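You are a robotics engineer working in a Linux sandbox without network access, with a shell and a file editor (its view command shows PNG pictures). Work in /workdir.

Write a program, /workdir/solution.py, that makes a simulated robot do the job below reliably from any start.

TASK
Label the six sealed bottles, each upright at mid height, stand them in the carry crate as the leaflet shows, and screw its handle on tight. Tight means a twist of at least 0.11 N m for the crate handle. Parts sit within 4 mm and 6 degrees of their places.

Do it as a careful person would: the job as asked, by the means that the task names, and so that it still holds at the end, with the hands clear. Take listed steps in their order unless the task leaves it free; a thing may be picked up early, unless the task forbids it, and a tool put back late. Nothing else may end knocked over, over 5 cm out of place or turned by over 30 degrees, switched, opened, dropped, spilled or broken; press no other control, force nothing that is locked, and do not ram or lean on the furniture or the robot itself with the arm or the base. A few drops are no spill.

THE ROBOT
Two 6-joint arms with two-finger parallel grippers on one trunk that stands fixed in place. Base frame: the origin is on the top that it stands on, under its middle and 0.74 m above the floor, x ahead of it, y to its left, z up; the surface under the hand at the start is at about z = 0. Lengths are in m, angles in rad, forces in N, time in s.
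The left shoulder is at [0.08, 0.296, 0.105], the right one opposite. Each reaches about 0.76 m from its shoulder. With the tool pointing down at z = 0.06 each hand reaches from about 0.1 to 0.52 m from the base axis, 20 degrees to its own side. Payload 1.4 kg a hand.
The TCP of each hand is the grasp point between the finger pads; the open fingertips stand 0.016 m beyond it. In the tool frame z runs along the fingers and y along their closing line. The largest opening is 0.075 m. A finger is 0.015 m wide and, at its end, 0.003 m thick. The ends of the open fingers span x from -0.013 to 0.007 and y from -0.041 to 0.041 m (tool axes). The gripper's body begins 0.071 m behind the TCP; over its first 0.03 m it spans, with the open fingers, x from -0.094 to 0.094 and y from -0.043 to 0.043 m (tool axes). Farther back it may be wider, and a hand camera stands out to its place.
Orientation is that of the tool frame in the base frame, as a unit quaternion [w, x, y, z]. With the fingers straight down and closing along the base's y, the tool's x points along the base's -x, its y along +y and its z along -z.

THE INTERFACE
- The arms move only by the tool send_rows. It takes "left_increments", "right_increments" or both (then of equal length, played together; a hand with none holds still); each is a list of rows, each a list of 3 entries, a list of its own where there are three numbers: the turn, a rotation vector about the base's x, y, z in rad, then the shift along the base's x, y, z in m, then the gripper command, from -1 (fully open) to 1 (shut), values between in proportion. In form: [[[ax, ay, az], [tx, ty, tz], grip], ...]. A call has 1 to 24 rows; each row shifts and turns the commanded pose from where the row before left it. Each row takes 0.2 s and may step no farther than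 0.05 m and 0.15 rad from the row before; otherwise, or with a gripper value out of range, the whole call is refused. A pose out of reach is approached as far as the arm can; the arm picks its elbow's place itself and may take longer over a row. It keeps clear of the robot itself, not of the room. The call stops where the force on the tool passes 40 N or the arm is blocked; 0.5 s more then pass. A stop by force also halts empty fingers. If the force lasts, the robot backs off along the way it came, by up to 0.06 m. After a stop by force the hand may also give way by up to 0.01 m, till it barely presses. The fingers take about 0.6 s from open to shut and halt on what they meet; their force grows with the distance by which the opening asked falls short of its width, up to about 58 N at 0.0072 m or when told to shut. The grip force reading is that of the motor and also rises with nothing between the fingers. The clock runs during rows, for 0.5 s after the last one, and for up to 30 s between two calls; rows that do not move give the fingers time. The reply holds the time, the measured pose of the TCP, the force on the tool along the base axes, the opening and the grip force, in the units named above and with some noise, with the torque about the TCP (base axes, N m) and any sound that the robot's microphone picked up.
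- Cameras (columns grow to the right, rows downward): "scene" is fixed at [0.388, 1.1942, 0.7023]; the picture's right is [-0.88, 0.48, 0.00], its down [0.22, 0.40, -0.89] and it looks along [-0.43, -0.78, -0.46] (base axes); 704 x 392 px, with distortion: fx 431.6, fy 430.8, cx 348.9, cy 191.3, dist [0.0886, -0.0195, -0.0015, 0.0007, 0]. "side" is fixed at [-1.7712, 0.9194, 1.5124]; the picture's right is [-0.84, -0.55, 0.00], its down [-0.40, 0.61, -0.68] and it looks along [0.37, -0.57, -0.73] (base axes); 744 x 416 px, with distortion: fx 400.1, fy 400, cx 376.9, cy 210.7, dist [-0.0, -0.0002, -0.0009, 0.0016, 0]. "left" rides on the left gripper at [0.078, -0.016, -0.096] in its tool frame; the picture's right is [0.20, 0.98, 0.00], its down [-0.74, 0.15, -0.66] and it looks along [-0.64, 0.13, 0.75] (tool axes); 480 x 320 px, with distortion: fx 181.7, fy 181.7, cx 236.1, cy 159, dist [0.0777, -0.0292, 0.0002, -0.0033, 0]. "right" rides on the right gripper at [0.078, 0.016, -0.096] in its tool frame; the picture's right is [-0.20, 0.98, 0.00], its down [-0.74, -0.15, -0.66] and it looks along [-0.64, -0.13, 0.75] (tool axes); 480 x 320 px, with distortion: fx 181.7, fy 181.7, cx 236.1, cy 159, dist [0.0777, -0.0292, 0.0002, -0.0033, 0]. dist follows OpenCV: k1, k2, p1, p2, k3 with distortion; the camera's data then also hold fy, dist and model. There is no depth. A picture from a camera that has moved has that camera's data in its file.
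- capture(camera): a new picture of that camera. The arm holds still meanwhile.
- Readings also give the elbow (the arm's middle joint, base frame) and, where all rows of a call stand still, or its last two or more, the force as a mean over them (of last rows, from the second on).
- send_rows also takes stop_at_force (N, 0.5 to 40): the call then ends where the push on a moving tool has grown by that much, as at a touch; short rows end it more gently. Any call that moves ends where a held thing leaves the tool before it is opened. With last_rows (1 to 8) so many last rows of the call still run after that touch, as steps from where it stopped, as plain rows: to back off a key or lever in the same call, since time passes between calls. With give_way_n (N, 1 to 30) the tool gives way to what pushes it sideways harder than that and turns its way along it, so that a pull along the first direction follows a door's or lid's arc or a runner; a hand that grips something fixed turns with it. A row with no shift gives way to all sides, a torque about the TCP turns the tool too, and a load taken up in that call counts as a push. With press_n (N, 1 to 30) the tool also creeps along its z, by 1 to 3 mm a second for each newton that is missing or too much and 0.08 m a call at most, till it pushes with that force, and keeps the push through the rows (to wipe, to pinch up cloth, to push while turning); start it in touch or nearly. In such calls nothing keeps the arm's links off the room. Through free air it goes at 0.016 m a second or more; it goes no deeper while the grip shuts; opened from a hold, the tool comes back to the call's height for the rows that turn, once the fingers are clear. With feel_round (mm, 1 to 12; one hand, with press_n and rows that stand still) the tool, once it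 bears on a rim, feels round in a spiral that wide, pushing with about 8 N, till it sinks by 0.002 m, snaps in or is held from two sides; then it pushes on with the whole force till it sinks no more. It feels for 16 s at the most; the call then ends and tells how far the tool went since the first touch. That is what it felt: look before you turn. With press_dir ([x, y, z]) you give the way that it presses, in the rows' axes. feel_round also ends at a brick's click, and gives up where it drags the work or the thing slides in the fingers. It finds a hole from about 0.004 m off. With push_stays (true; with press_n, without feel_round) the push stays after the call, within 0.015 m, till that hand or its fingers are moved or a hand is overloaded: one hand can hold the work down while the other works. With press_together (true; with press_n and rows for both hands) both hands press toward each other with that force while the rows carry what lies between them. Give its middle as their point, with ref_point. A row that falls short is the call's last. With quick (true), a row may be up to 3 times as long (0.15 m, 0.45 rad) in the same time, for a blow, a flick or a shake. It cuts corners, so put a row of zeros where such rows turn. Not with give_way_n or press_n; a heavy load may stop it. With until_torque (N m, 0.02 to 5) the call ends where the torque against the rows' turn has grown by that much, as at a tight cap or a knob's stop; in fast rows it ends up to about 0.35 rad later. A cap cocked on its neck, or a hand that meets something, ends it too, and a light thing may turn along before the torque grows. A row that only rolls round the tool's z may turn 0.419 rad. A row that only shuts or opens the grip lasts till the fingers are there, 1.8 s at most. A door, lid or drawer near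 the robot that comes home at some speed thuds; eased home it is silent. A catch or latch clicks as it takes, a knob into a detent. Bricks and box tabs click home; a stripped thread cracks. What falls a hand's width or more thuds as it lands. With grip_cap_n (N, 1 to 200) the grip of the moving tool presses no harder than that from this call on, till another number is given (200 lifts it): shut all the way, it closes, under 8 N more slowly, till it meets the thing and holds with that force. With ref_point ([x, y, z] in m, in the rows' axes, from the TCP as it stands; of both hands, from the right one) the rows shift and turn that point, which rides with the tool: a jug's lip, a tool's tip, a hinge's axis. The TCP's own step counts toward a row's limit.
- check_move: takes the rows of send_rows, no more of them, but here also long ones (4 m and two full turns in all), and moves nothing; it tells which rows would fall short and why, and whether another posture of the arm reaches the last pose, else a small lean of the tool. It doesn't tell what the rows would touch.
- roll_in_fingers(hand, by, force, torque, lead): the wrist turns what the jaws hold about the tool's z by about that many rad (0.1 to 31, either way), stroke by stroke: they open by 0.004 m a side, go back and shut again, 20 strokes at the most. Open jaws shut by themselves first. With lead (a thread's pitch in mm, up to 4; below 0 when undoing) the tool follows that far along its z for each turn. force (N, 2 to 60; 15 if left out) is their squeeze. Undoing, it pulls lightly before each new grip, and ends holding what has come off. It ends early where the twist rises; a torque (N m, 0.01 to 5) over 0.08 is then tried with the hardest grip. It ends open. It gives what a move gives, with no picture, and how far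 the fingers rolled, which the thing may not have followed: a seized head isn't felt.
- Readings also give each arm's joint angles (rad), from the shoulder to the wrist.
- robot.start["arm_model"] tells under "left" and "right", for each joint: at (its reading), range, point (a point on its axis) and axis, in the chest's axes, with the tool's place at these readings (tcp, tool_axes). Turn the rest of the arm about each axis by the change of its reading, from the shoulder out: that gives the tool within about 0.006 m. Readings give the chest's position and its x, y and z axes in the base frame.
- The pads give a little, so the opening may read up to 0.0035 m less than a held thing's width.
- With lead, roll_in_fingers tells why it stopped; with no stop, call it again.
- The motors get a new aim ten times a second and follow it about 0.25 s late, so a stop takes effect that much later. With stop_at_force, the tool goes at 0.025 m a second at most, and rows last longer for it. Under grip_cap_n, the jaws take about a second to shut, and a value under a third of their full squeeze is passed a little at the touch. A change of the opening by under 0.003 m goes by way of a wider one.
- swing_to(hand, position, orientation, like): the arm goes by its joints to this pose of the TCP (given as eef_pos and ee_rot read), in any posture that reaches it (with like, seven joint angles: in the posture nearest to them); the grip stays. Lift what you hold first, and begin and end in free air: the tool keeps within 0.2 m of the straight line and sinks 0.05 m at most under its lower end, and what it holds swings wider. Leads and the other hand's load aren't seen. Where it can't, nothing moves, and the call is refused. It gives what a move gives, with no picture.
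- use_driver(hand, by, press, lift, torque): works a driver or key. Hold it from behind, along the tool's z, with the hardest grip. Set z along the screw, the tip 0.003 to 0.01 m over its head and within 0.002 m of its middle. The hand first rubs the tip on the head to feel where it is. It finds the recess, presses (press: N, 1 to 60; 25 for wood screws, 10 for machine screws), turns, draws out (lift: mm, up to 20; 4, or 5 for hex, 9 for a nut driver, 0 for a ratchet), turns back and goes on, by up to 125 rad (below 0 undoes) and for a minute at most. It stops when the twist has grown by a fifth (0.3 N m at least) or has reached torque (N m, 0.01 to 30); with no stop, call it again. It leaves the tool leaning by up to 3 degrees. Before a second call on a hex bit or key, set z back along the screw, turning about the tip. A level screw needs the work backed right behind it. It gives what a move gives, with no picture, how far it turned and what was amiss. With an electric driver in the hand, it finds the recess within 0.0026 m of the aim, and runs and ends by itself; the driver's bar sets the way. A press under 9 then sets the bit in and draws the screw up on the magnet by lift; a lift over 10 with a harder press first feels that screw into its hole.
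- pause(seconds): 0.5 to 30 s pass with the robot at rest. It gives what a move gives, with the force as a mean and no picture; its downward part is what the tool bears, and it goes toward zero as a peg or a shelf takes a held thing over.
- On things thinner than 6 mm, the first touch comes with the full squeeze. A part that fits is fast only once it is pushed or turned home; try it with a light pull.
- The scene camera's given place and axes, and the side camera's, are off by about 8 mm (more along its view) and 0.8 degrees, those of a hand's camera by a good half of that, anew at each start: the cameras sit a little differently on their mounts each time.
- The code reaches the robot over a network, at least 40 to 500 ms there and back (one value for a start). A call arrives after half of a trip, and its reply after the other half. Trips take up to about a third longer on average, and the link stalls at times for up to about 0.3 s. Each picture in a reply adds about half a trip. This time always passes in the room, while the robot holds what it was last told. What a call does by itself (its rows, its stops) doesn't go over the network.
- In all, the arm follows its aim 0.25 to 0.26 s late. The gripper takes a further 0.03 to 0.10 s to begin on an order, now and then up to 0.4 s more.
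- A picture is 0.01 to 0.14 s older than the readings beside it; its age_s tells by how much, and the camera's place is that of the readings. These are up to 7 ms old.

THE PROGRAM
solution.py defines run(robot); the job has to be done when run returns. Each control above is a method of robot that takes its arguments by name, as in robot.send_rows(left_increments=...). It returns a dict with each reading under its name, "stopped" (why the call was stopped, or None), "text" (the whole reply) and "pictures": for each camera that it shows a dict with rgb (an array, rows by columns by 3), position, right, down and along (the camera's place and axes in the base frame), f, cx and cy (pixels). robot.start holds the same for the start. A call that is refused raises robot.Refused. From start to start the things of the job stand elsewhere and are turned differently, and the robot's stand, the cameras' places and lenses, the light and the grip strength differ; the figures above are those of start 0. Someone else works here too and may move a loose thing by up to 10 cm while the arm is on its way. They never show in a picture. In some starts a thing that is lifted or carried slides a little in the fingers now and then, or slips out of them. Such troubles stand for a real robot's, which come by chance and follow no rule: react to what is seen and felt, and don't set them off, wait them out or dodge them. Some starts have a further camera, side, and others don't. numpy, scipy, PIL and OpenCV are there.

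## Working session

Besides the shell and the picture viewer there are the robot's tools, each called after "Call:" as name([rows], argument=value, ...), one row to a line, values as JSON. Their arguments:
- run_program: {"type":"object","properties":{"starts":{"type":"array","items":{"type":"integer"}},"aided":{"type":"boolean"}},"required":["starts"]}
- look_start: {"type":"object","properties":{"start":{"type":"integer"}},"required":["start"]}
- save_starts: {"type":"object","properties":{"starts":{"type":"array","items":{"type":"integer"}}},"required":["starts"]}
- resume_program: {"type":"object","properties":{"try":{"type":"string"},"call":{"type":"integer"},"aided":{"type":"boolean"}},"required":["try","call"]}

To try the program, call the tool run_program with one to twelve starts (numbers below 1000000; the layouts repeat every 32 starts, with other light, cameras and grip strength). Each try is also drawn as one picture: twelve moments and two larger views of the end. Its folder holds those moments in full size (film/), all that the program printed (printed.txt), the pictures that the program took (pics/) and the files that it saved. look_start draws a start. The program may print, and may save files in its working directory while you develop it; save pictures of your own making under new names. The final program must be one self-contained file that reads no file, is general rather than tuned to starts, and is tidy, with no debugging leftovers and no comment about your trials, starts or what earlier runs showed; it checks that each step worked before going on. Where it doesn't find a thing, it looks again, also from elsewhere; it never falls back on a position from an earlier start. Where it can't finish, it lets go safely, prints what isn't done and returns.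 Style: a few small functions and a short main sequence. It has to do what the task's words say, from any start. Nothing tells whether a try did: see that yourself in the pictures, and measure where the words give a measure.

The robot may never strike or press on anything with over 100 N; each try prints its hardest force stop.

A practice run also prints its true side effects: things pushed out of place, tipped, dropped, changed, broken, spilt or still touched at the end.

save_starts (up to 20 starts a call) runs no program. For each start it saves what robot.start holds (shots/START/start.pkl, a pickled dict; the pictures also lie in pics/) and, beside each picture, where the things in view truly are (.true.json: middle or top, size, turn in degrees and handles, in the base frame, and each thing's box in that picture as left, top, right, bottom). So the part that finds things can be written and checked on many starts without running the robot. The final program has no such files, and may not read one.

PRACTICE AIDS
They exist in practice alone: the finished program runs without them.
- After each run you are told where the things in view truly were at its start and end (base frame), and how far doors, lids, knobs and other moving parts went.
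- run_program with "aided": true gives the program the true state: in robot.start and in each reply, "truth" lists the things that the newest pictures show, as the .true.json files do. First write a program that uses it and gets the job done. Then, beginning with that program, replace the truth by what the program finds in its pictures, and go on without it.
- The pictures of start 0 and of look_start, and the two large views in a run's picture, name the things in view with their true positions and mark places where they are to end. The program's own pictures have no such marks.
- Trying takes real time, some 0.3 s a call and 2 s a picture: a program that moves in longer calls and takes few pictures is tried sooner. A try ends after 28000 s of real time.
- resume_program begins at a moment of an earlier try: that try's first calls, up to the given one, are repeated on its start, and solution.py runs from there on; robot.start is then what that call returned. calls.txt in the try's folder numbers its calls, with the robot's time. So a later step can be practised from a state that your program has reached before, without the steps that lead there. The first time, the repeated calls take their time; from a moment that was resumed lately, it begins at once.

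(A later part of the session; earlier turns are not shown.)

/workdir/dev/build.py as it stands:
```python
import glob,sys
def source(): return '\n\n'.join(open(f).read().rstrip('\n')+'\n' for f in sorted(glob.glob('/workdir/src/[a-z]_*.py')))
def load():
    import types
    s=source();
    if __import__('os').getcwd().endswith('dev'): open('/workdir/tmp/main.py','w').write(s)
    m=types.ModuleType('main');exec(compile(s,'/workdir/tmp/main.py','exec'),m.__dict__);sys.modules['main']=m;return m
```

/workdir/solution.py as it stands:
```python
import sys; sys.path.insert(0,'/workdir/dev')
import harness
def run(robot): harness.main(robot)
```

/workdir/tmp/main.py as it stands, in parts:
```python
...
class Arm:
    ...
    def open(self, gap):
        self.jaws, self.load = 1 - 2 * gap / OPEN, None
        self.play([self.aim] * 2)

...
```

```bash
cd /workdir; cat src/i_*.py src/j_*.py src/k_*.py; cat dev/harness.py; cat dev/rs.sh
```

```text
# ------------------------------------------------------------------- crate

CRATE_PITCH = 15
# A bottle's way into a cell: its bottom's shift toward the side it leans to and its height (mm), its lean (degrees).
ENTRY = [(-5, 74, 15), (-5, 54, 15), (-5, 45, 15), (-5, 39, 15), (4, 35, 15), (3, 27, 8), (1, 17, 4), (0, 8, 2), (0, 0, 0)]
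RETRIES = np.array([[0, 0], [0, 4], [0, -4], [-7, 0], [7, 0], [-5, 6], [-5, -6], [5, 6], [5, -6]]) * MM


def row_of(table, colour):
    """The numbers of the cells for a colour. Amber takes the row toward the robot, unless a row is begun."""
    begun = [(table.cell_of(b) < 3) == (b.colour == "amber") for b in table.bottles if table.cell_of(b) is not None]
    amber_first = begun[0] if begun else table.crate.pose[0, 1] < 0
    return range(3) if amber_first == (colour == "amber") else range(3, 6)


def grip_yaw(table, bottle):
    """From where to grip a standing bottle so that its label looks outward when the hand faces the crate."""
    cell = table.crate.pose @ CELLS[row_of(table, bottle.colour)[1]]
    return bearing(cell[:3, 3]) + heading(bottle.pose[:3, 0]) - heading(cell[:3, 0])


def way_in(arm, cell, side, load):
    """The tool's poses for the ENTRY into a cell; the low edge of the leaning bottom finds the opening."""
    frame = shift(*cell[:3, 3]) @ turn(2, side)
    upright = inv(frame) @ cell @ inv(load.pose)
    return [arm.eased(frame @ shift(s * MM, 0, z * MM) @ turn(1, lean * DEG) @ upright,
                      apply(frame, [0, 0, max(z * MM, 0.03)]), 4 * DEG) for s, z, lean in ENTRY]


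def entry_plan(arm, cell, pitch, aside, side):
    """Bring a bottle to a cell from a side; its grip has a pitch and is turned aside from facing the cell."""
    cap = apply(cell, [0, 0, CAP_HEIGHT])
    load = as_load(Thing(BOTTLE, cell), tool_pose(cap, bearing(cap) + aside, pitch))
    path = way_in(arm, cell, side, load)
    look = arm.eased(shift(0.07 * np.cos(side), 0.07 * np.sin(side)) @ path[0])
    clear = arm.eased(path[-1] @ shift(z=-0.045))
    return Plan(cell=cell, side=side, look=look, load=load,
                legs=[([look], CAP_GAP, load), (path[::2], CAP_GAP, None), ([path[-1], clear], 0.042, None)])


def open_sides(table, cell):
    """The directions in which no crated bottle stands beside a cell, those toward the arm first."""
    gaps = np.array([b.place - cell[:3, 3] for b in table.crated()] + [[1, 1, 0]])[:, :2]
    for side in bearing(cell[:3, 3]) + np.pi + ASIDE * 1.25:
        lane = np.outer(np.arange(0, 0.1, 0.01), [np.cos(side), np.sin(side)])
        if np.linalg.norm(gaps[:, None] - lane, axis=2).min() > 0.054:
            yield side


def crate_plans(arm, table, bottles, number):
    """Ways to take one of some standing bottles to a cell with its label outward."""
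    cell, fixed = table.crate.pose @ CELLS[number], table.things(table.crate, *table.loose())
    for pitch, aside in product((CRATE_PITCH, 19, 24), ASIDE[:7] * 0.75):
        entries = (entry_plan(arm, cell, pitch * DEG, aside, side) for side in open_sides(table, cell))
        for entry in islice((e for e in entries if room_for(arm, e.legs, fixed) > 0.005), 2):
            for bottle in bottles:
                pick = pick_plan(arm, bottle, bottle.pose @ inv(entry.load.pose))
                if arm.reaches(pick.ready, pick.grip, pick.lifted):
                    yield Plan(pick=pick, entry=entry, number=number, legs=pick.legs + entry.legs)


def lower_in(arm, path):
    """Go down a way in with a light shiver. If the bottle sticks, go back up and tell so."""
    for k in range(1, len(path)):
        poses = straight(path[k - 1], path[k], 0.002)
        arm.play([arm.joints(T) + 0.3 * SHIVER * (-1) ** n for n, T in enumerate(poses)] + [arm.joints(path[k])])
        if arm.pose[2, 3] - path[k][2, 3] > 0.0055:
            arm.glide(*path[k - 1::-1], step=0.006)
            return False
    return True


def put_in_crate(arm, table, plan):
    bottle, entry = plan.pick.bottle, plan.entry
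    for attempt, offset in enumerate(RETRIES):
        if attempt % 3 == 0:
            if attempt:
                arm.glide(entry.look, step=0.01)
            view = arm.look() if attempt else go_to(arm, table, entry.look, None, bottle)
            check_load(arm, view)
            cell = table.crate.pose @ CELLS[plan.number]
            cell = locate_crate(arm, view, table) @ cell
        path = way_in(arm, shift(*apply(turn(2, entry.side), [*offset, 0])) @ cell, entry.side, arm.load)
        arm.glide(path[0], step=0.01)
        arm.settle(path[1], 0.001)
        if lower_in(arm, path[1:]):
            break
    else:
        arm.glide(path[0], entry.look, step=0.01)
        raise Setback("the bottle does not go into its cell")
    arm.glide(shift(z=-0.003) @ path[-1], step=0.004)
    bottle.pose = table.crate.pose @ CELLS[plan.number]
    arm.open(0.042)
    arm.glide(arm.eased(path[-1] @ shift(z=-0.045)), step=0.01)


def locate_crate(arm, view, table):
    """Locate the crate together with the bottles in it."""
    crated = table.crated()
    others = table.things(table.crate, arm.load.thing, *crated)
    move = locate(arm, view, table.crate, others, [(CRATE, np.eye(4))] + [(BOTTLE, cell) for cell in crated.values()])
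    for bottle, cell in crated.items():
        bottle.pose = table.crate.pose @ cell
    return move


def crating_step(arm, table):
    """Do the next piece of filling the crate, far cells first. Tells whether there was one."""
    taken = [table.cell_of(b) for b in table.bottles]
    empty = [n for n in range(6) if n not in taken]
    if not empty:
        return False
    number = max(empty, key=lambda n: reach((table.crate.pose @ CELLS[n])[:3, 3]))
    bottles = [b for b in table.loose() if number in row_of(table, b.colour)]
    bottles.sort(key=lambda b: np.linalg.norm(b.middle - table.crate.place))
    blocked = []
    for plan in crate_plans(arm, table, [b for b in bottles if b.upright and b.spin_known], number):
        if room_for(arm, plan.pick.legs, table.things(*table.loose())) > 0.002:
            plan.in_way = [b for b in table.loose() if b is not plan.pick.bottle and room_for(arm, plan.legs, [b]) < 0.007]
            if not plan.in_way:
                pick_up(arm, table, plan.pick)
                put_in_crate(arm, table, plan)
                return True
            blocked.append(plan)
    plan = min(blocked, key=lambda p: len(p.in_way), default=Plan(in_way=[], legs=[]))
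    if not move_bottle(arm, table, plan.in_way + bottles, plan.legs):
        raise Setback("no bottle can be got at")
    return True
# ------------------------------------------------------------------ handle

BAR, ENGAGED = 0.147, 0.052
FORK, STROKE, SLACK = 0.028, 100 * DEG, 20 * DEG
TWIST = 0.17
PECKS = sorted((np.array([3.2 * i + 1.6 * j, 2.8 * j, 0]) * MM for i in range(-5, 6) for j in range(-3, 4)),
               key=lambda offset: np.hypot(offset[0], 1.3 * offset[1]))[:31]


def over_stud(arm, crate, load, yaw, height):
    """The tool's pose with the held handle's foot over the stud; high up the handle may lean."""
    foot = crate.point(z=height)
    return arm.eased(shift(*foot) @ turn(2, yaw) @ inv(load.pose), foot, max(0.0, 4 * (height - 0.08)))


def mount_plan(arm, table, quarter, slack, pitch, aside, side):
    """Grip the bar across or by its ends, draw the handle from its stand and lower it between the rows."""
    handle, crate = table.handle, table.crate
    bar, gap = handle.point(z=BAR), (0.045, OPEN)[quarter % 2]
    turned = about(bar, turn(2, slack)) @ handle.pose
    grip = tool_pose(bar, heading(turned[:3, 0]) + quarter * np.pi / 2, pitch)
    load, width = as_load(handle, grip, turned), (0.015, 0.058)[quarter % 2]
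    ready, drawn = arm.eased(shift(z=0.03) @ grip @ shift(z=-0.02)), shift(z=0.034) @ grip
    lifted = arm.eased(shift(z=0.02) @ drawn)
    yaw = bearing(crate.place) + aside - quarter * np.pi / 2
    path = [over_stud(arm, crate, load, yaw, height) for height in (0.18, 0.155, 0.13, 0.11, 0.09, 0.07)]
    back = bearing(crate.place) + aside + side
    look = arm.eased(shift(-0.135 * np.cos(back), -0.135 * np.sin(back), 0.01) @ path[-1])
    return Plan(ready=ready, grip=grip, drawn=drawn, lifted=lifted, look=look, path=path, load=load, gap=gap, width=width,
                legs=[([ready, grip], gap, None), ([drawn], width, None), ([lifted, look, path[0]], width, load),
                      (path, width, None)])


def mount_plans(arm, table):
    handle = table.handle
    quarters = sorted(range(4), key=lambda q: abs(wrap(heading(handle.pose[:3, 0]) + q * np.pi / 2 - bearing(handle.place))))
    for slack, pitch, quarter, side in product((0, 15, -15), (24, 30, 37, 44, 52), quarters[:2], (0, 25, -25)):
        yield mount_plan(arm, table, quarter, slack * DEG, pitch * DEG, 0.0, side * DEG)


def take_handle(arm, table, plan):
    handle = table.handle
    view = go_to(arm, table, plan.ready, plan.gap)
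    move = locate(arm, view, handle, table.things(handle))
    arm.settle(move @ plan.grip)
    arm.take(plan.load, plan.width, 40, [move @ plan.drawn, arm.eased(move @ plan.lifted)], 0.004)


def sink(arm, hover, depth):
    """Lower the tool gently from a pose. Tells how far it really got."""
    arm.play([arm.joints(shift(z=-t * depth) @ hover) + 0.15 * SHIVER * (-1) ** k
              for k, t in enumerate(np.minimum(np.arange(1, 11) / 7, 1))] + [arm.joints(shift(z=-depth) @ hover)])
    return hover[2, 3] - arm.pose[2, 3]


def mount_handle(arm, table, plan):
    """Feel for the stud: the handle's foot sinks a little on it, more when it slips over it, most beside it."""
    handle, crate = table.handle, table.crate
    view = go_to(arm, table, plan.look, None, handle)
    slip = check_load(arm, view)
    move = locate_crate(arm, view, table)
    path = [arm.eased(move @ T @ slip) for T in plan.path]
    along = crate.pose[:3, 0] * np.sign(crate.pose[:3, 0] @ path[-1][:3, 2])
    beside = [arm.eased(shift(*-0.028 * along) @ T) for T in path]
    arm.travel(beside[0], table.things(handle))
    arm.glide(*beside[1:], step=0.008)
    arm.settle(beside[-1], 0.002)
    bridge = sink(arm, beside[-1], 0.033)
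    arm.glide(beside[-1], step=0.008)
    for offset in PECKS:
        hover = shift(*apply(turn(2, heading(along)), offset) + [0, 0, 0.023 - bridge]) @ path[-1]
        arm.settle(hover, 0.001, 2)
        depth = sink(arm, hover, 0.017)
        if depth > 0.011:
            depth = sink(arm, shift(z=-0.017) @ hover, 0.013) + 0.017
        print(offset * 1000, round(bridge, 4), round(depth, 4))
        if 0.011 < depth < 0.0195:
            handle.pose = on_table(*crate.place[:2], heading((arm.pose @ arm.load.pose)[:3, 0])) @ shift(z=ENGAGED)
            table.mounted = True
            arm.glide(shift(z=-depth) @ hover, step=0.004)
            arm.open(plan.gap)
            arm.glide(arm.eased(shift(z=0.045 - depth) @ hover), step=0.008)
            return
        arm.glide(hover, step=0.008)
    arm.glide(*beside[::-1], step=0.008)
    raise Setback("the handle does not go onto its stud")


def stroke_plan(arm, handle, pitch):
    """The half-open fingers straddle the bar and turn it clockwise, like a fork."""
    bar = handle.point(z=BAR + 0.001)
    across = wrap(2 * (bearing(bar) - heading(handle.pose[:3, 0]) + 30 * DEG)) / 2 - 30 * DEG
    first = max(np.arctan2(np.sin(across) * np.cos(pitch), np.cos(across)), -STROKE)
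    poses = [tool_pose(bar, bearing(bar), pitch, roll) for roll in np.linspace(first, STROKE, 5)]
    over = [arm.eased(shift(z=0.045) @ T) for T in (poses[0], poses[-1])]
    return Plan(pitch=pitch, first=first, entry=poses[0], over=over[0], legs=[(poses + over, 0.045, None)])


def turn_bar(arm, entry, angle):
    """Roll the hand slowly by an angle. Gives how far it got and whether the twist rose."""
    for part in np.array_split(np.arange(0.02, angle, 0.02), int(angle / 0.48) + 1):
        stopped = arm.play([arm.joints(entry @ turn(2, roll)) for roll in part], until_torque=TWIST)
        print(arm.moment * 1000, arm.force, 1000 * (arm.aim - arm.q))
        if stopped:
            return arm.q[5] - arm.joints(entry)[5], True
    return angle, False


def tighten(arm, table):
    """One stroke on the handle."""
    handle = table.handle
    plan = choose(arm, (stroke_plan(arm, handle, pitch * DEG) for pitch in (18, 22, 27, 32, 38)), table.things(handle), -0.004)
    if plan is None:
        raise Setback("the handle is out of reach")
    move = locate(arm, go_to(arm, table, plan.over, 0.045), handle, table.bottles)
    plan = stroke_plan(arm, handle, plan.pitch)
    entry = shift(z=apply(move, handle.middle)[2] - handle.middle[2]) @ plan.entry
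    arm.settle(entry, 0.002)
    arm.open(FORK)
    rolled, table.tight = turn_bar(arm, entry, STROKE - plan.first)
    handle.pose[:3, :3] = turn(2, bearing(handle.place) - plan.first - abs(rolled) + SLACK)[:3, :3]
    arm.open(0.045)
    arm.glide(arm.eased(shift(z=0.045) @ arm.target), step=0.015)


def handle_step(arm, table):
    """Do the next piece of screwing on the handle. Tells whether there was one."""
    if table.tight:
        return False
    if not table.mounted:
        plan = choose(arm, mount_plans(arm, table), table.things(table.handle), 0.001)
        if plan is None:
            raise Setback("the handle cannot be got at")
        take_handle(arm, table, plan)
        mount_handle(arm, table, plan)
    else:
        tighten(arm, table)
    return True
# -------------------------------------------------------------------- main

def put_back(arm, table):
    """Return what the hand holds to where it was taken from."""
    load = arm.load
    check_load(arm, go_to(arm, table, load.way[-1], None, load.thing))
    *down, home = (arm.eased(T @ load.first @ inv(load.pose)) for T in load.way[::-1])
    arm.glide(*down, step=0.008)
    arm.settle(down[-1])
    arm.glide(shift(z=-0.002) @ home, step=0.004)
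    arm.open(load.gap)


def back_off(arm):
    clear = arm.eased(shift(z=0.045) @ arm.target)
    if arm.reaches(clear):
        arm.glide(clear, step=0.008)


def let_go(arm, table):
    """After a setback: set down what the hand still holds, open it and draw it back."""
    load = arm.load
    if load is not None and abs(arm.gap - load.width) < 0.005:
        back_off(arm)
        if load.shape is BOTTLE and not load.thing.upright and load.width < 0.04:
            stand_down(arm, table, load.thing)
        else:
            put_back(arm, table)
    else:
        arm.open(min(arm.gap + 0.012, OPEN))
    back_off(arm)


def attempt(action, *arguments):
    """Tells whether an action went through."""
    try:
        action(*arguments)
        return True
    except Setback as trouble:
        print(f"setback: {trouble}")
        return False


def work(arm, table, skew):
    survey(arm, table, skew)
    for _ in range(70):
        if not (labelling_step(arm, table) or crating_step(arm, table) or handle_step(arm, table)):
            return
    raise Setback("no progress")


def report(table):
    missing = {"bottles to label": 6 - sum(b.labelled for b in table.bottles), "bottles to crate": 6 - len(table.crated()),
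               "handle to screw tight": int(not table.tight)}
    print("not done: " + ", ".join(f"{n} {what}" for what, n in missing.items() if n) if any(missing.values()) else "done")


def run(robot):
    park_right_arm(robot)
    arm, table = Arm(robot, "left"), Table()
    arm.rise(0.24)
    for skew in (0, 6, -6, 3, -3, 9):
        if attempt(work, arm, table, skew):
            break
        if not attempt(let_go, arm, table):
            attempt(let_go, arm, table)
    attempt(arm.travel, fk(HIGHWAY + [-60 * DEG, 0, 0, 0, 0, 0]), table.things())
    report(table)
"""dev harness: logs skills against the truth, saves the state before each skill for resume_program"""
import sys,io,os,pickle,traceback,time,functools
import build,rec
M=build.load()
from main import *
np.set_printoptions(precision=1,suppress=True,linewidth=170)
SH=dict(BOTTLE=BOTTLE,LABEL=LABEL,RACK=RACK,CRADLE=CRADLE,CRATE=CRATE,HANDLE=HANDLE,STAND=STAND,**{f'S{k}':s for k,s in enumerate(SLOTS)})
NAME={BOTTLE:'sealed bottle',CRADLE:'bottle cradle',CRATE:'carry crate',HANDLE:'crate handle',RACK:'sticky label',LABEL:'sticky label',STAND:'handle stand'}
class P(pickle.Pickler):
    def persistent_id(s,o):
        if isinstance(o,rec.Rec): return 'robot'
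        return next((k for k,v in SH.items() if v is o),None)
def dumps(o): f=io.BytesIO();P(f).dump(o);return f.getvalue()
def loads(b,robot=None):
    u=pickle.Unpickler(io.BytesIO(b));u.persistent_load=lambda k:robot if k=='robot' else SH[k];return u.load()
G=Plan(robot=None,base=0,states={},f=None,notes=[])
def n(): return G.base+len(G.robot.log)-1
def log(*a): print(*a,file=G.f,flush=True)
def nearest(name,p):
    T=[t for t in G.robot.truth or [] if t['name']==name]
    return min(T,key=lambda t:np.linalg.norm(t['centre']-p)) if T else None
def err(thing):
    p=thing.middle
    t=nearest(NAME[thing.shape],p)
    if t is None or thing.shape is RACK: return ''
    return 'err %s z %.1f tilt %s yaw %.1f/%s'%(1000*(p-t['centre'])[:2],1000*t['centre'][2],t.get('tilt'),heading(thing.pose[:3,0])/DEG,t['yaw'])
def hook(name,after=None,before=None,obj=M):
    f=getattr(obj,name)
    @functools.wraps(f)
    def g(*a,**k):
        if G.robot is None: return f(*a,**k)
        if before: before(*a,**k)
        r=f(*a,**k)
        if after: after(r,*a,**k)
        return r
    setattr(obj,name,g)
def mark(name):
    def b(arm,table,*a,**k):
        G.arm,G.table=arm,table
        if name.endswith('_step'): G.states[n()]=dumps((arm,table))
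        else: log(f'[{n()} t{G.robot.last["clock"]:.0f}] {name}',*(['r %.2f az %.0f'%(reach(x.middle),bearing(x.middle)/DEG) for x in a if isinstance(x,Thing)]))
    hook(name,before=b)
for nm in 'survey labelling_step crating_step handle_step pick_up raise_up carry_to_cradle stand_down lay_in_cradle take_label stick_label put_in_crate take_handle mount_handle tighten let_go put_back'.split():
    if hasattr(M,nm): mark(nm)
def a_fit(r,views,thing,others,parts=None,*a,**k):
    move,hits=r[:2]
    moved=Thing(thing.shape,move@thing.pose)
    log(f'   {n()} fit {NAME[thing.shape].split()[-1]} views {len(views)} move',1000*(moved.middle-thing.middle),'rot',step_between(np.eye(4),move)[1]/DEG,'hits %.2f'%hits,err(moved))
    G.notes.append((n(),'fit',dumps((thing.shape,thing.pose,move,parts,[(o.shape,o.pose) for o in others],views[0].tool,views[0].pose))))
hook('fit_thing',a_fit)
hook('share',lambda r,views,hue,*a,**k: log('      share',hue,'%.2f'%r) if sys._getframe(2).f_code.co_name=='locate' else None)
def a_label(r,views,bottle,*a,**k):
    t=nearest('sticky label',bottle.point(.025,0,.075));b=nearest('sealed bottle',bottle.middle)
    s=''
    if t and b:
        d=np.array(t['centre'])-b['centre'];s='true height %.1f spin err %.1f'%(78.5+1000*d@bottle.pose[:3,2],np.arctan2(d@bottle.pose[:3,1],d@bottle.pose[:3,0])/DEG)+' radial %.1f'%(1000*np.hypot(d@bottle.pose[:3,1],d@bottle.pose[:3,0]))
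    log(f'   {n()} label',r and round(1000*r,1),s)
hook('find_label',a_label)
hook('take',lambda r,arm,*a,**k:log(f'   {n()} gap %.1f > %.1f'%(1000*arm.load.width,1000*arm.gap)),obj=Arm)
hook('lower_in',lambda r,arm,path:log(f'   {n()} lower_in',r,'force',arm.force))
hook('settle',lambda r,arm,T,*a,**k:log(f'   {n()} settle',1000*step_between(T,arm.pose)[0],step_between(T,arm.pose)[1]/DEG,'pitch %.0f'%(np.arccos(-T[2,2])/DEG)),obj=Arm)
hook('play',lambda r,arm,*a,**k:r and log(f'   {n()} STOP',r,G.robot.last['text'][:200]),obj=Arm)
def b_load(arm,*a,**k): G.l0=arm.load.pose
hook('check_load',lambda r,arm,*a,**k:log(f'   {n()} load',1000*step_between(G.l0,arm.load.pose)[0],step_between(G.l0,arm.load.pose)[1]/DEG,err(Thing(arm.load.shape,arm.pose@arm.load.pose))),b_load)
hook('calibrate',lambda r,*a:log('   offsets',r[0]/DEG,'mount',1000*(r[1]-MOUNT)[:3,3]))
def mode_b(strip):
    sv=M.survey
    def survey(arm,table,*a):
        sv(arm,table,*a)
        for b in table.bottles: b.labelled=b.spin_known=True
        table.slots=list(SLOTS)
    M.survey=survey
    def fl(views,bottle,*a,**k): bottle.spin_known=True;return .075
    M.find_label=fl
    if strip:
        tb=M.turn_bar
        def turn_bar(arm,entry,angle):
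            r=tb(arm,entry,angle)
            if r[1]:
                a=r[0]
                for k in range(22):
                    a+=.02
                    if a>angle+.1: break
                    st=arm.play([arm.joints(entry@turn(2,a))]*2);log('   strip a %.2f q6 %.3f lag %.3f'%(a,arm.q[5],arm.aim[5]-arm.q[5]),'M',1000*arm.moment,arm.force,[l for l in G.robot.last['text'].split('\n') if 'crack' in l])
            return r
        M.turn_bar=turn_bar
def main(robot,body=None,resume=None):
    import re
    st=re.search(r'_start(\d+)',os.getcwd());G.start=st=int(st.group(1)) if st else 0
    if 100000<=st<300000: mode_b(st>=200000)
    G.robot=robot=rec.Rec(robot);G.f=open('log.txt','w');log(os.getcwd())
    M.print=lambda *a:(log(f'   {n()} PRINT',*a),str(a[0]).startswith(('setback','not done','done')) and print(n(),*a))
    try:
        if resume:
            import glob
            d=glob.glob(f'/workdir/runs/{resume[0]}*')[0];G.base=resume[1]
            G.arm,G.table=loads(pickle.load(open(d+'/states.pkl','rb'))[0][resume[1]],robot)
            body(robot,G.arm,G.table)
        else: (body or M.run)(robot)
        print('ran to the end at call',n(),'t',robot.last['clock'])
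    except Exception as e:
        tb=traceback.extract_tb(e.__traceback__);print(repr(e),'call',n(),'>'.join(f'{f.name}:{f.lineno}' for f in tb[1:] if f.name!='g'))
        try: robot.capture(camera='left');robot.capture(camera='scene')
        except Exception: pass
    finally:
        robot.save();pickle.dump((G.states,G.notes,G.base),open('states.pkl','wb'));G.f.close()
def steps(robot,arm,table):
    while M.labelling_step(arm,table) or M.crating_step(arm,table) or M.handle_step(arm,table): pass
#!/bin/bash
# rs.sh [try call [body]]
if [ -z "$1" ]; then A=""; else A=",harness.${3:-steps},('$1',$2)"; fi
printf "import sys; sys.path.insert(0,'/workdir/dev')\nimport harness\ndef run(robot): harness.main(robot$A)\n" > /workdir/solution.py
cd /workdir/dev; python -c "import harness"
```

```bash
cd /workdir; ls runs | tail -8; for s in 200003 100010 100011; do echo == $s; grep -n "take_handle" runs/037_start$s/log.txt | head -3; done; awk '/take_handle/{f=1} f' runs/037_start100011/log.txt | cut -c1-170 | grep -v "^   [0-9]* settle" | head -70
```

```text
036_start200005
036_start200006
037_start100009
037_start100010
037_start100011
037_start200002
037_start200003
037_start200007
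== 200003
403:[868 t1977] take_handle
== 100010
198:[453 t959] take_handle
299:[648 t1396] take_handle
318:[691 t1471] take_handle
== 100011
94:[202 t427] take_handle
186:[396 t865] take_handle
[202 t427] take_handle
   204 fit handle views 1 move [-2.4 -2.  -0.2] rot [-0.   0.2 -2. ] hits 0.49 err [-4.4 -5.7] z 88.0 tilt 0 yaw 101.0/-82.0
      share table 0.00
   209 gap 15.3 > 15.3
[209 t445] mount_handle
   211 load [ 1.3  1.6 -1.3] [-0.5  0.6  0. ] err [2.3 0.6] z 163.0 tilt 2 yaw 177.5/-3.0
   211 fit crate views 1 move [-1.   0.6  0.9] rot [-0.1  0.2  0.3] hits 0.53 err [-2.2 -0.9] z 31.0 tilt 0 yaw 110.0/-70.0
      share table 0.00
   220 PRINT [0. 0. 0.] 0.0245 0.02
   224 PRINT [-3.2  0.   0. ] 0.0245 0.0097
   228 PRINT [3.2 0.  0. ] 0.0245 0.0098
   232 PRINT [-1.6  2.8  0. ] 0.0245 0.01
   236 PRINT [-1.6 -2.8  0. ] 0.0245 0.0099
   240 PRINT [1.6 2.8 0. ] 0.0245 0.0097
   244 PRINT [ 1.6 -2.8  0. ] 0.0245 0.0099
   249 PRINT [-4.8  2.8  0. ] 0.0245 0.0239
   253 PRINT [-4.8 -2.8  0. ] 0.0245 0.0098
   257 PRINT [4.8 2.8 0. ] 0.0245 0.0098
   261 PRINT [ 4.8 -2.8  0. ] 0.0245 0.0096
   266 PRINT [-6.4  0.   0. ] 0.0245 0.0237
   270 PRINT [6.4 0.  0. ] 0.0245 0.0099
   275 PRINT [0.  5.6 0. ] 0.0245 0.02
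   279 PRINT [ 0.  -5.6  0. ] 0.0245 0.0096
   283 PRINT [-3.2  5.6  0. ] 0.0245 0.0095
   287 PRINT [-3.2 -5.6  0. ] 0.0245 0.0094
   292 PRINT [3.2 5.6 0. ] 0.0245 0.0202
   296 PRINT [ 3.2 -5.6  0. ] 0.0245 0.0095
   301 PRINT [-8.  -2.8  0. ] 0.0245 0.023
   305 PRINT [8.  2.8 0. ] 0.0245 0.0092
   309 PRINT [-8.   2.8  0. ] 0.0245 0.0096
   313 PRINT [ 8.  -2.8  0. ] 0.0245 0.0093
   317 PRINT [-9.6  0.   0. ] 0.0245 0.0232
   321 PRINT [9.6 0.  0. ] 0.0245 0.0095
   324 PRINT [-6.4  5.6  0. ] 0.0245 0.0094
   329 PRINT [-6.4 -5.6  0. ] 0.0245 0.0234
   333 PRINT [6.4 5.6 0. ] 0.0245 0.0094
   337 PRINT [ 6.4 -5.6  0. ] 0.0245 0.0093
   341 PRINT [-1.6  8.4  0. ] 0.0245 0.0095
   345 PRINT [1.6 8.4 0. ] 0.0245 0.0094
   347 PRINT setback: the handle does not go onto its stud
[347 t806] let_go
[348 t808] put_back
   350 load [ 1.2 -1.  -1.1] [ 0.4  0.4 -0. ] err [-1.9 -4. ] z 147.0 tilt 1 yaw 101.6/-78.0
[357 t828] survey
   offsets [ 0.   0.3 -0.4  0.9 -1.1 -5.4] mount [0.9 3.5 2.4]
   396 fit crate views 19 move [ 0.7 -1.2 -0.1] rot [-0.   0.7  0. ] hits 0.55 err [-0.5 -1.1] z 31.0 tilt 0 yaw 110.0/-70.0
   396 fit crate views 19 move [-4.5  1.5 -0.1] rot [-0.1  0.8  0.2] hits 0.55 err [-0.5 -1.5] z 31.0 tilt 0 yaw 110.2/-70.0
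   396 fit crate views 19 move [-0.6  0.5 -0.5] rot [ 0.2  0.3 -0.2] hits 0.16 err [-48.6 -22.5] z 31.0 tilt 0 yaw 109.8/-70.0
   396 fit cradle views 19 move [0.  0.4 1.6] rot [-0.3  0.2  0.2] hits 0.43 
   396 fit cradle views 19 move [0.  0.9 1.6] rot [-0.3  0.2 -0.3] hits 0.43 
   396 fit cradle views 19 move [ 0.3 -0.6  0.6] rot [0.  0.1 0.1] hits 0.19 
   396 fit label views 19 move [ 1.3 -1.2  3.1] rot [0.2 0.7 0.2] hits 0.43 
   396 fit label views 19 move [0.  0.  3.3] rot [0.3 0.6 0.3] hits 0.43 
   396 fit label views 19 move [-0.8  1.4  3.6] rot [0.1 0.5 0.4] hits 0.35 
   396 fit label views 19 move [0.6 0.8 3.4] rot [-0.2  0.5  0.2] hits 0.29 
   396 fit handle views 19 move [3.7 2.6 0.6] rot [-0.4  0.4  1.3] hits 0.52 err [-0.7 -3. ] z 88.0 tilt 0 yaw 102.4/-82.0
   396 fit handle views 19 move [ 4.1 -4.9  0.4] rot [-0.3  0.4 -5.4] hits 0.51 err [-0.9 -2.9] z 88.0 tilt 0 yaw 104.6/-82.0
   396 fit handle views 19 move [-0.   0.7  2.1] rot [ 0.1 -0.1  0.4] hits 0.15 err [ 19.  -25.3] z 88.0 tilt 0 yaw 150.4/-82.0
[396 t865] take_handle
   398 fit handle views 1 move [-2.8  2.5  0.2] rot [-0.   0.   0.3] hits 0.46 err [-3.5 -0.5] z 88.0 tilt 0 yaw 102.7/-82.0
      share table 0.00
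   404 gap 15.3 > 15.3
[404 t915] mount_handle
   406 load [-1.7  1.1  1.1] [-0.4 -0.9  0. ] err [0.4 0.9] z 161.0 tilt 1 yaw 177.5/-2.0
   406 fit crate views 1 move [-0.8  0.8  0.7] rot [-0.1  0.2  0.6] hits 0.62 err [-1.2 -0.3] z 31.0 tilt 0 yaw 110.6/-70.0
      share table 0.00
   413 PRINT [0. 0. 0.] 0.024 0.0091
   416 PRINT [-3.2  0.   0. ] 0.024 0.0088
   420 PRINT [3.2 0.  0. ] 0.024 0.0088
   423 PRINT [-1.6  2.8  0. ] 0.024 0.0091
```

```bash
cd /workdir; for s in 100011 200002 200003 100010; do echo == $s; awk '/take_handle/{f=1} f' runs/037_start$s/log.txt | cut -c1-150 | grep -v "^   [0-9]* settle" | grep -v "views 19\|share" | awk '/PRINT \[/ && NF<=9 {printf "%s ", $NF; next} {print}' | grep -v "PRINT \[" | tail -n +1 | head -60 | cut -c1-330; done 2>&1 | tail -n +14 | head -150
```

```text
[396 t865] take_handle
   398 fit handle views 1 move [-2.8  2.5  0.2] rot [-0.   0.   0.3] hits 0.46 err [-3.5 -0.5] z 88.0 tilt 0 yaw 102.7/-82.0
   404 gap 15.3 > 15.3
[404 t915] mount_handle
   406 load [-1.7  1.1  1.1] [-0.4 -0.9  0. ] err [0.4 0.9] z 161.0 tilt 1 yaw 177.5/-2.0
   406 fit crate views 1 move [-0.8  0.8  0.7] rot [-0.1  0.2  0.6] hits 0.62 err [-1.2 -0.3] z 31.0 tilt 0 yaw 110.6/-70.0
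0.0091 0.0088 0.0088 0.0091 0.009 0.0195 [433 t987] tighten
   435 fit handle views 1 move [-1.6 -0.2 -0.4] rot [-0.   0.  -0.2] hits 0.38 err [-2.9 -0.5] z 130.0 tilt 0 yaw 177.1/-3.0
[443 t1017] tighten
   446 fit handle views 1 move [ 1.1 -1.7 -0. ] rot [ 0.   0.2 -6. ] hits 0.50 err [-1.8 -2.3] z 130.0 tilt 0 yaw -89.4/-89.0
[458 t1073] tighten
   461 fit handle views 1 move [ 0.1  0.7 -0.2] rot [-0.   0.2 -5.9] hits 0.45 err [-1.7 -1.6] z 129.0 tilt 0 yaw -89.6/91.0
[474 t1132] tighten
   477 fit handle views 1 move [-0.2 -0.2  0. ] rot [-0.   0.2 -7.2] hits 0.52 err [-1.9 -1.8] z 128.0 tilt 0 yaw -90.8/-90.0
[490 t1191] tighten
   493 fit handle views 1 move [-0.1 -0.8  0. ] rot [-0.  0. -3.] hits 0.43 err [-2.  -2.6] z 128.0 tilt 0 yaw -86.6/96.0
[506 t1249] tighten
   509 fit handle views 1 move [-0.2  0.2  0. ] rot [-0.   0.1 -2.3] hits 0.44 err [-2.2 -2.4] z 127.0 tilt 0 yaw -86.1/-86.0
[522 t1307] tighten
   525 fit handle views 1 move [ 0.3  0.9 -0. ] rot [-0.1  0.  -3.4] hits 0.44 err [-1.9 -0.6] z 126.0 tilt 0 yaw -87.1/94.0
   533 STOP stopped in row 21 (left hand): the torque grew by the amount asked; the commanded pose is now the measured one clock: 1355.2
left_eef_pos: [0.3599, 0.2838, 0.1989]
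left_ee_rot: [0.16, 0.189, 0.968, 0.034]
left_ft_force: [0.5, 0.7, -0.5]
left_moment: [-0.11, 0.12, 0.09]
left_finger_gap: 0.0284
left_gripper_forc
   536 PRINT done
== 200002
[333 t754] take_handle
   335 fit handle views 1 move [ 1.3 -2.7 -0.2] rot [-0.1  0.1 -2.5] hits 0.56 err [ 3.6 -1.9] z 88.0 tilt 0 yaw 58.1/-123.0
   341 gap 56.7 > 56.7
[341 t774] mount_handle
   343 load [ 2.7  0.1 -1.1] [ 0.1  0.8 -0. ] err [1.4 0.7] z 162.0 tilt 1 yaw 110.4/-71.0
   343 fit crate views 1 move [-0.3 -1.4  1.3] rot [-0.3  0.1 -1.2] hits 0.56 err [0.6 1.9] z 31.0 tilt 0 yaw 91.3/-88.0
0.019 [357 t816] tighten
   359 fit handle views 1 move [-0.3 -4.2 -0.5] rot [ 0.  -0.1 -1.3] hits 0.50 err [ 0.3 -2.3] z 130.0 tilt 0 yaw 107.2/-73.0
[371 t870] tighten
   374 fit handle views 1 move [-0.6  3.  -0.2] rot [ 0.  -0.1 -4.3] hits 0.56 err [-0.3  0.7] z 129.0 tilt 0 yaw -65.0/113.0
[387 t928] tighten
   390 fit handle views 1 move [ 1.4 -4.1 -0.2] rot [ 0.  -0.  -6.1] hits 0.51 err [ 1.2 -3.4] z 129.0 tilt 0 yaw -66.3/-68.0
[403 t987] tighten
   406 fit handle views 1 move [-1.1  4.4 -0.1] rot [-0.   0.  -3.1] hits 0.56 err [0. 1.] z 128.0 tilt 0 yaw -64.0/112.0
[419 t1045] tighten
   422 fit handle views 1 move [-0.3 -0.6 -0.2] rot [-0.  -0.1 -4.4] hits 0.47 err [0.7 0.3] z 127.0 tilt 0 yaw -64.6/-67.0
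[435 t1104] tighten
   438 fit handle views 1 move [ 1.2 -4.  -0.5] rot [ 0.1 -0.1 -1.8] hits 0.49 err [ 1.9 -3.7] z 127.0 tilt 0 yaw -62.1/117.0
[452 t1166] tighten
   455 fit handle views 1 move [ 0.4 -0.3 -0.3] rot [ 0.1 -0.1 -2.5] hits 0.47 err [ 2.3 -4. ] z 126.0 tilt 0 yaw -63.4/-63.0
   461 STOP stopped in row 8 (left hand): the torque grew by the amount asked; the commanded pose is now the measured one clock: 1199.7
left_eef_pos: [0.4222, 0.428, 0.1991]
left_ee_rot: [0.149, -0.489, 0.859, -0.041]
left_ft_force: [0.2, 0.5, 0.9]
left_moment: [-0.07, -0.05, 0.16]
left_finger_gap: 0.0286
left_gripper_fo
   461 PRINT setback: out of reach
[461 t1200] let_go
[463 t1203] survey
   offsets [-0.   0.2 -1.   1.2  1.2  3.4] mount [-6.   0.1  5.5]
[503 t1247] tighten
   505 fit handle views 1 move [11.5 -4.  -0.2] rot [ 0.  -0.1 -1.8] hits 0.38 err [12.4 -0.9] z 126.0 tilt 0 yaw -65.2/-94.0
   506 PRINT setback: something is in the way
[506 t1284] let_go
[508 t1287] survey
   offsets [-0.   0.2 -1.   1.2  1.2  3.4] mount [-5.9  0.5  5.5]
[548 t1334] tighten
   550 fit handle views 1 move [11.3 -2.6  0.1] rot [ 0.1 -0.1 -2.1] hits 0.44 err [12.5 -0.1] z 126.0 tilt 0 yaw -67.3/-94.0
   551 PRINT setback: something is in the way
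[551 t1372] let_go
[553 t1375] survey
   offsets [ 0.   0.3 -1.   1.2  1.1  3.3] mount [-5.9  0.1  5.5]
[593 t1420] tighten
   595 fit handle views 1 move [10.8 -1.9 -0.1] rot [0.  0.  0.2] hits 0.37 err [12.5  0.6] z 126.0 tilt 0 yaw -67.1/-94.0
   596 PRINT setback: something is in the way
[596 t1458] let_go
[598 t1461] survey
   offsets [-0.   0.2 -0.8  1.1  1.1  3.3] mount [-5.8  0.3  5.5]
[638 t1507] tighten
   640 fit handle views 1 move [11.1 -2.7  0.4] rot [-0.   0.  -1.9] hits 0.37 err [12.4 -0.6] z 126.0 tilt 0 yaw -69.0/-94.0
   641 PRINT setback: something is in the way
[641 t1545] let_go
[643 t1548] survey
   offsets [ 0.   0.2 -1.4  1.6  1.3  3.5] mount [-6.1  0.2  5.5]
[683 t1594] tighten
   685 fit handle views 1 move [11.5 -3.  -0.1] rot [ 0.  -0.  -1.2] hits 0.40 err [12.6  0.2] z 126.0 tilt 0 yaw -70.2/-94.0
   690 STOP stopped in row 4 (left hand): the held thing left the tool; the commanded pose is now the measured one clock: 1640.2
left_eef_pos: [0.4282, 0.4254, 0.1932]
left_ee_rot: [-0.11, 0.781, -0.609, 0.087]
== 200003
[868 t1977] take_handle
   870 fit handle views 1 move [ 0.7 -2.5 -0. ] rot [-0.1  0.  -0.2] hits 0.36 err [-0.2 -3.6] z 88.0 tilt 0 yaw 66.3/-115.0
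   875 gap 57.2 > 57.2
[875 t1995] mount_handle
   877 load [ 2.1  2.1 -0.3] [-0.8  0.4  0. ] err [2.1 3.4] z 161.0 tilt 2 yaw 105.0/-76.0
   877 fit crate views 1 move [-0.1 -0.3  0.5] rot [ 0.1  0.1 -0.4] hits 0.46 err [-1.9 -0.6] z 31.0 tilt 0 yaw 25.6/-154.0
0.0094 0.0094 0.0096 0.0096 0.0096 0.0096 0.0095 0.0233 0.0234 0.0198 0.0094 0.0234 0.0094 0.0097 0.0095 0.0234 0.0234 0.0098 0.0096 0.0233 0.0198 0.0231 0.0094 0.0232 0.0095 0.0234 0.0233 0.0199 0.0095 0.0233 0.0099    1017 PRINT setback: the handle does not go onto its stud
[1017 t2388] let_go
[1018 t2390] put_back
   1020 load [-0.  -0.3 -0.8] [ 0.1  0.4 -0. ] err [-1.   1.6] z 147.0 tilt 3 yaw 67.7/-112.0
   1028 PRINT not done: 1 handle to screw tight
== 100010
[453 t959] take_handle
   455 fit handle views 1 move [ 2.6  2.6 -0.1] rot [-0.1  0.  -0.8] hits 0.43 err [ 3.7 -2.9] z 88.0 tilt 0 yaw 72.0/-106.0
   461 gap 56.9 > 56.9
[461 t979] mount_handle
   463 load [ 4.3  1.1 -1.1] [-0.3  1.2  0. ] err [2.3 1.8] z 161.0 tilt 1 yaw 95.6/-83.0
   463 fit crate views 1 move [-3.1  3.9  0.7] rot [-0.1  0.1  0.3] hits 0.44 err [ 0.1 -2.6] z 31.0 tilt 0 yaw 160.9/-19.0
0.0096 0.0095 0.0197 0.0091 0.0096 0.0094 0.0094 0.0094 0.0233 0.0093 0.0092 0.0233 0.0093 0.0096 0.0096 0.0094 0.0234 0.0094 0.0095 0.0231 0.0095 0.0232 0.009 0.0233 0.0095 0.0234 0.0234 0.0198 0.0095 0.0092 0.0095    599 PRINT setback: the handle does not go onto its stud
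[599 t1336] let_go
[600 t1338] put_back
   602 load [ 1.1 -0.3 -0.3] [ 0.1  0.4 -0. ] err [ 1.6 -0.7] z 146.0 tilt 1 yaw 71.9/-107.0
   607 PRINT setback: a move was refused: -1.0026666666666668 is not a number from -1 to 1
[607 t1354] let_go
   608 STOP out of reach clock: 1355.8
left_eef_pos: [0.4851, 0.1585, 0.1878]
left_ee_rot: [0.281, 0.14, 0.949, -0.036]
left_ft_force: [1.4, -0.3, 1.0]
left_mean force: [1.31, -0.36, 0.93]
left_moment: [-0.04, 0.06, 0.0]
left
[609 t1358] survey
   offsets [-0.   0.2  0.3  1.7 -1.5 -0.3] mount [-2.1  0.   4.9]
[648 t1396] take_handle
   650 fit handle views 1 move [ 15.7 -10.1  -0.2] rot [0.  0.  0.3] hits 0.26 err [-39.8 -24.1] z 13.0 tilt 93 yaw -1.3/-112.0
   650 PRINT setback: a thing is not where it was
[650 t1429] let_go
[652 t1432] survey
   offsets [ 0.   0.1 -0.1  2.  -1.8 -0.9] mount [-2.1 -0.3  4.7]
[691 t1471] take_handle
   693 fit handle views 1 move [-3.6 -8.2  0. ] rot [0.  0.  0.9] hits 0.27 err [-56.7 -21.9] z 13.0 tilt 93 yaw -2.7/-112.0
   693 PRINT setback: a thing is not where it was
[693 t1504] let_go
[695 t1507] survey
   offsets [-0.   0.1  0.1  1.8 -1.4 -0.4] mount [-2.2 -0.3  4.8]
[734 t1546] take_handle
   736 fit handle views 1 move [21.3 -9.9  0.2] rot [0.  0.  1.2] hits 0.27 err [-29.  -22.8] z 13.0 tilt 93 yaw -1.5/-112.0
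   736 PRINT setback: a thing is not where it was
[736 t1579] let_go
   739 PRINT not done: 1 handle to screw tight
```

```bash
cd /workdir/dev; cat rec.py | head -50; cat ins.py | head -30; python - <<'E'
import pickle
L=pickle.load(open('/workdir/runs/037_start100011/rec.pkl','rb'))
print(type(L),len(L)); e=L[220]; print(type(e), [type(x) for x in e] if isinstance(e,(list,tuple)) else e.keys())
E
```

```text
"""dev wrapper: records every call so that a run can be replayed offline"""
import pickle,time
class Rec:
    def __init__(s,robot): s.robot=robot;s.start=robot.start;s.Refused=robot.Refused;s.log=[('start',{},dict(robot.start))];s.truth=robot.start.get('truth');s.last=robot.start
    def __getattr__(s,name):
        def call(**kw):
            r=getattr(s.robot,name)(**kw);s.log.append((name,kw,r))
            if r.get('truth') is not None and name=='capture': s.truth=r['truth']
            if name!='capture': s.last=r
            return r
        return call
    def save(s): pickle.dump(s.log,open('rec.pkl','wb'))
"""ins.py run start [call]: true place of the held bottle against its cell, per call of put_in_crate"""
from dv import *
import sys,re
def seg(run,s,name):
    d=rundir(run,s);m=[(int(a),b) for a,b in re.findall(r'^\[(\d+) t\d+\] (\w+)',open(d+'/log.txt').read(),re.M)]
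    return [(a,m[i+1][0] if i+1<len(m) else 10**6) for i,(a,b) in enumerate(m) if b==name]
if __name__=='__main__':
  run=int(sys.argv[1])
  for s in sys.argv[2].split(','):
    L=rlog(run,s);crate=None
    for a,b in seg(run,s,'put_in_crate'):
        if len(sys.argv)>3 and a!=int(sys.argv[3]): continue
        out=[];end=None
        for k in range(a+1,min(b+1,len(L))):
            n,kw,r=L[k];T=r.get('truth') or []
            crate=(named(T,'carry crate') or [crate])[0]
            if n!='send_rows' or crate is None or r['left_finger_gap']>.036: continue
            p=np.array(r['left_eef_pos']);B=min(named(T,'sealed bottle'),key=lambda t:np.linalg.norm(t['centre']-p+[0,0,.07]))
            out.append((k,len(kw['left_increments']),np.array(B['centre']),B['tilt'],p,r['left_ft_force'],tpose(crate)))
        if not out: continue
        cell=min(((out[-1][-1]@c)[:3,3] for c in CELLS),key=lambda c:np.linalg.norm(c-out[len(out)*2//3][2]))
        R=turn(2,-bearing(cell))[:3,:3]
        if len(sys.argv)>3:
            for k,nr,c,t,p,F,_ in out: print(k,nr,'mid',(1000*R@(c-cell-[0,0,.0785])).round(),'tilt',t,'tcp',(1000*R@(p-cell-[0,0,.149])).round(),'F',(R@F).round())
        else:
            hov=[o for o,nx in zip(out,out[1:]) if o[1]>=12 and nx[1]==9]
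            print(s,a,'r %.2f'%reach(cell),'IN ' if out[-1][2][2]<.09 else 'out',' '.join('%d,%d,%d/t%d'%(*(1000*R@(o[2]-cell-[0,0,.0785])).round(),o[3]) for o in hov))
<class 'list'> 537
<class 'tuple'> [<class 'str'>, <class 'dict'>, <class 'dict'>]
```

```bash
cd /workdir; grep -n "strip" runs/037_start200002/log.txt | cut -c1-140 | head -30; grep -n "PRINT \[" runs/037_start200002/log.txt | cut -c1-150 | tail -12
```

```text
336:   strip a -0.02 q6 1.410 lag 0.011 M [-20. 120. -50.] [0.2 1.6 0.6] []
337:   strip a -0.00 q6 1.407 lag -0.006 M [-80.  50. -60.] [-1.9  0.7  1.1] []
338:   strip a 0.02 q6 1.391 lag -0.010 M [-60.  70.  10.] [-2.2 -0.1 -1.6] []
339:   strip a 0.04 q6 1.377 lag -0.016 M [-30.  70. -10.] [-2.3 -0.3 -2. ] []
340:   strip a 0.06 q6 1.352 lag -0.010 M [-70.  70.  50.] [-1.6  0.3 -0.7] []
341:   strip a 0.08 q6 1.330 lag -0.008 M [-20.  70.  30.] [-2.7 -0.9 -2.6] []
342:   strip a 0.10 q6 1.314 lag -0.011 M [-60.  20.  40.] [-2.4 -0.1 -2.4] []
343:   strip a 0.12 q6 1.296 lag -0.013 M [-20.  20.  50.] [-2.3 -0.5 -1.7] []
344:   strip a 0.14 q6 1.277 lag -0.014 M [ 0. 10. 50.] [-3.3 -1.9 -2.3] []
345:   strip a 0.16 q6 1.257 lag -0.012 M [-10. -20.  30.] [-3.9 -1.5 -1.5] []
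346:   strip a 0.18 q6 1.235 lag -0.010 M [ 0. 40. 30.] [-4.2 -0.9 -3.1] []
347:   strip a 0.20 q6 1.217 lag -0.012 M [-70.  30.  50.] [-3.1 -1.2 -2.6] []
348:   strip a 0.22 q6 1.200 lag -0.014 M [-70.  20.  30.] [-3.8 -1.5 -1.1] []
349:   strip a 0.24 q6 1.180 lag -0.013 M [-20.  20.  30.] [-2.4 -1.1 -1.8] []
350:   strip a 0.26 q6 1.159 lag -0.011 M [-80.  90.  10.] [-2.9 -1.9 -2.6] []
351:   strip a 0.28 q6 1.135 lag -0.007 M [-20.  20.  10.] [-3.4 -1.5 -3. ] []
352:   strip a 0.30 q6 1.119 lag -0.010 M [ 80. -10.  70.] [-5.5 -2.3 -3.7] []
353:   strip a 0.32 q6 1.101 lag -0.010 M [-80.  50.  50.] [-3.7 -0.9 -1.6] []
354:   strip a 0.34 q6 1.084 lag -0.013 M [-50.  80.  50.] [-2.8 -1.2 -1.5] []
355:   strip a 0.36 q6 1.063 lag -0.011 M [-20. -20.  40.] [-3.6 -1.  -1.6] []
356:   strip a 0.38 q6 1.044 lag -0.011 M [-90. 110.  20.] [-2.3 -1.2 -2.5] []
357:   strip a 0.40 q6 1.027 lag -0.012 M [-60.  60.  40.] [-3.8 -1.2 -1.9] []
220:   443 PRINT [-20. -20.  10.] [-2.1 -0.2 -1.1] [ 5.2  5.3  2.  -7.3  4.  -2.6]
221:   444 PRINT [ 30. -30.  70.] [-4.3 -3.5 -4.8] [13.3  7.2 -2.7 -6.8 15.3 -1.2]
222:   445 PRINT [-30. -60.  50.] [-3.8 -0.4 -1.7] [10.5 10.7 -8.4 -4.1  6.7 -7.5]
223:   446 PRINT [-10.  30.   0.] [-2.4  0.  -2. ] [ 13.4   7.8  -1.6 -12.1  10.2   4.5]
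224:   447 PRINT [ 40. -40.  50.] [1.8 0.3 1.1] [ 12.6  -3.4  14.  -19.5   0.5   1.6]
225:   448 PRINT [ 0. 50. 80.] [3.6 1.6 2.4] [ 8.6  1.8  5.4 -8.7 -2.6  4.9]
226:   449 PRINT [-10.  90.  90.] [3.7 0.8 4.2] [ 12.1  -0.6  12.5 -12.7   4.8   3.6]
227:   450 PRINT [-90.  10.  20.] [3.2 1.6 3.8] [  3.8   6.4   8.6 -11.2 -11.6  -2.8]
232:   459 PRINT [-40.  20. 110.] [-1.7 -0.9 -0.2] [  9.3  -1.4   3.8 -14.5  10.5 -11.1]
233:   460 PRINT [-210.  -30.  200.] [-2.6  0.4 -0.2] [ 13.   -0.8   6.4 -20.7   7.  -34. ]
241:   461 PRINT [-70. -50. 160.] [0.2 0.5 0.9] [0. 0. 0. 0. 0. 0.]
335:   690 PRINT [30. 60. 20.] [1.6 1.3 2.6] [0. 0. 0. 0. 0. 0.]
```

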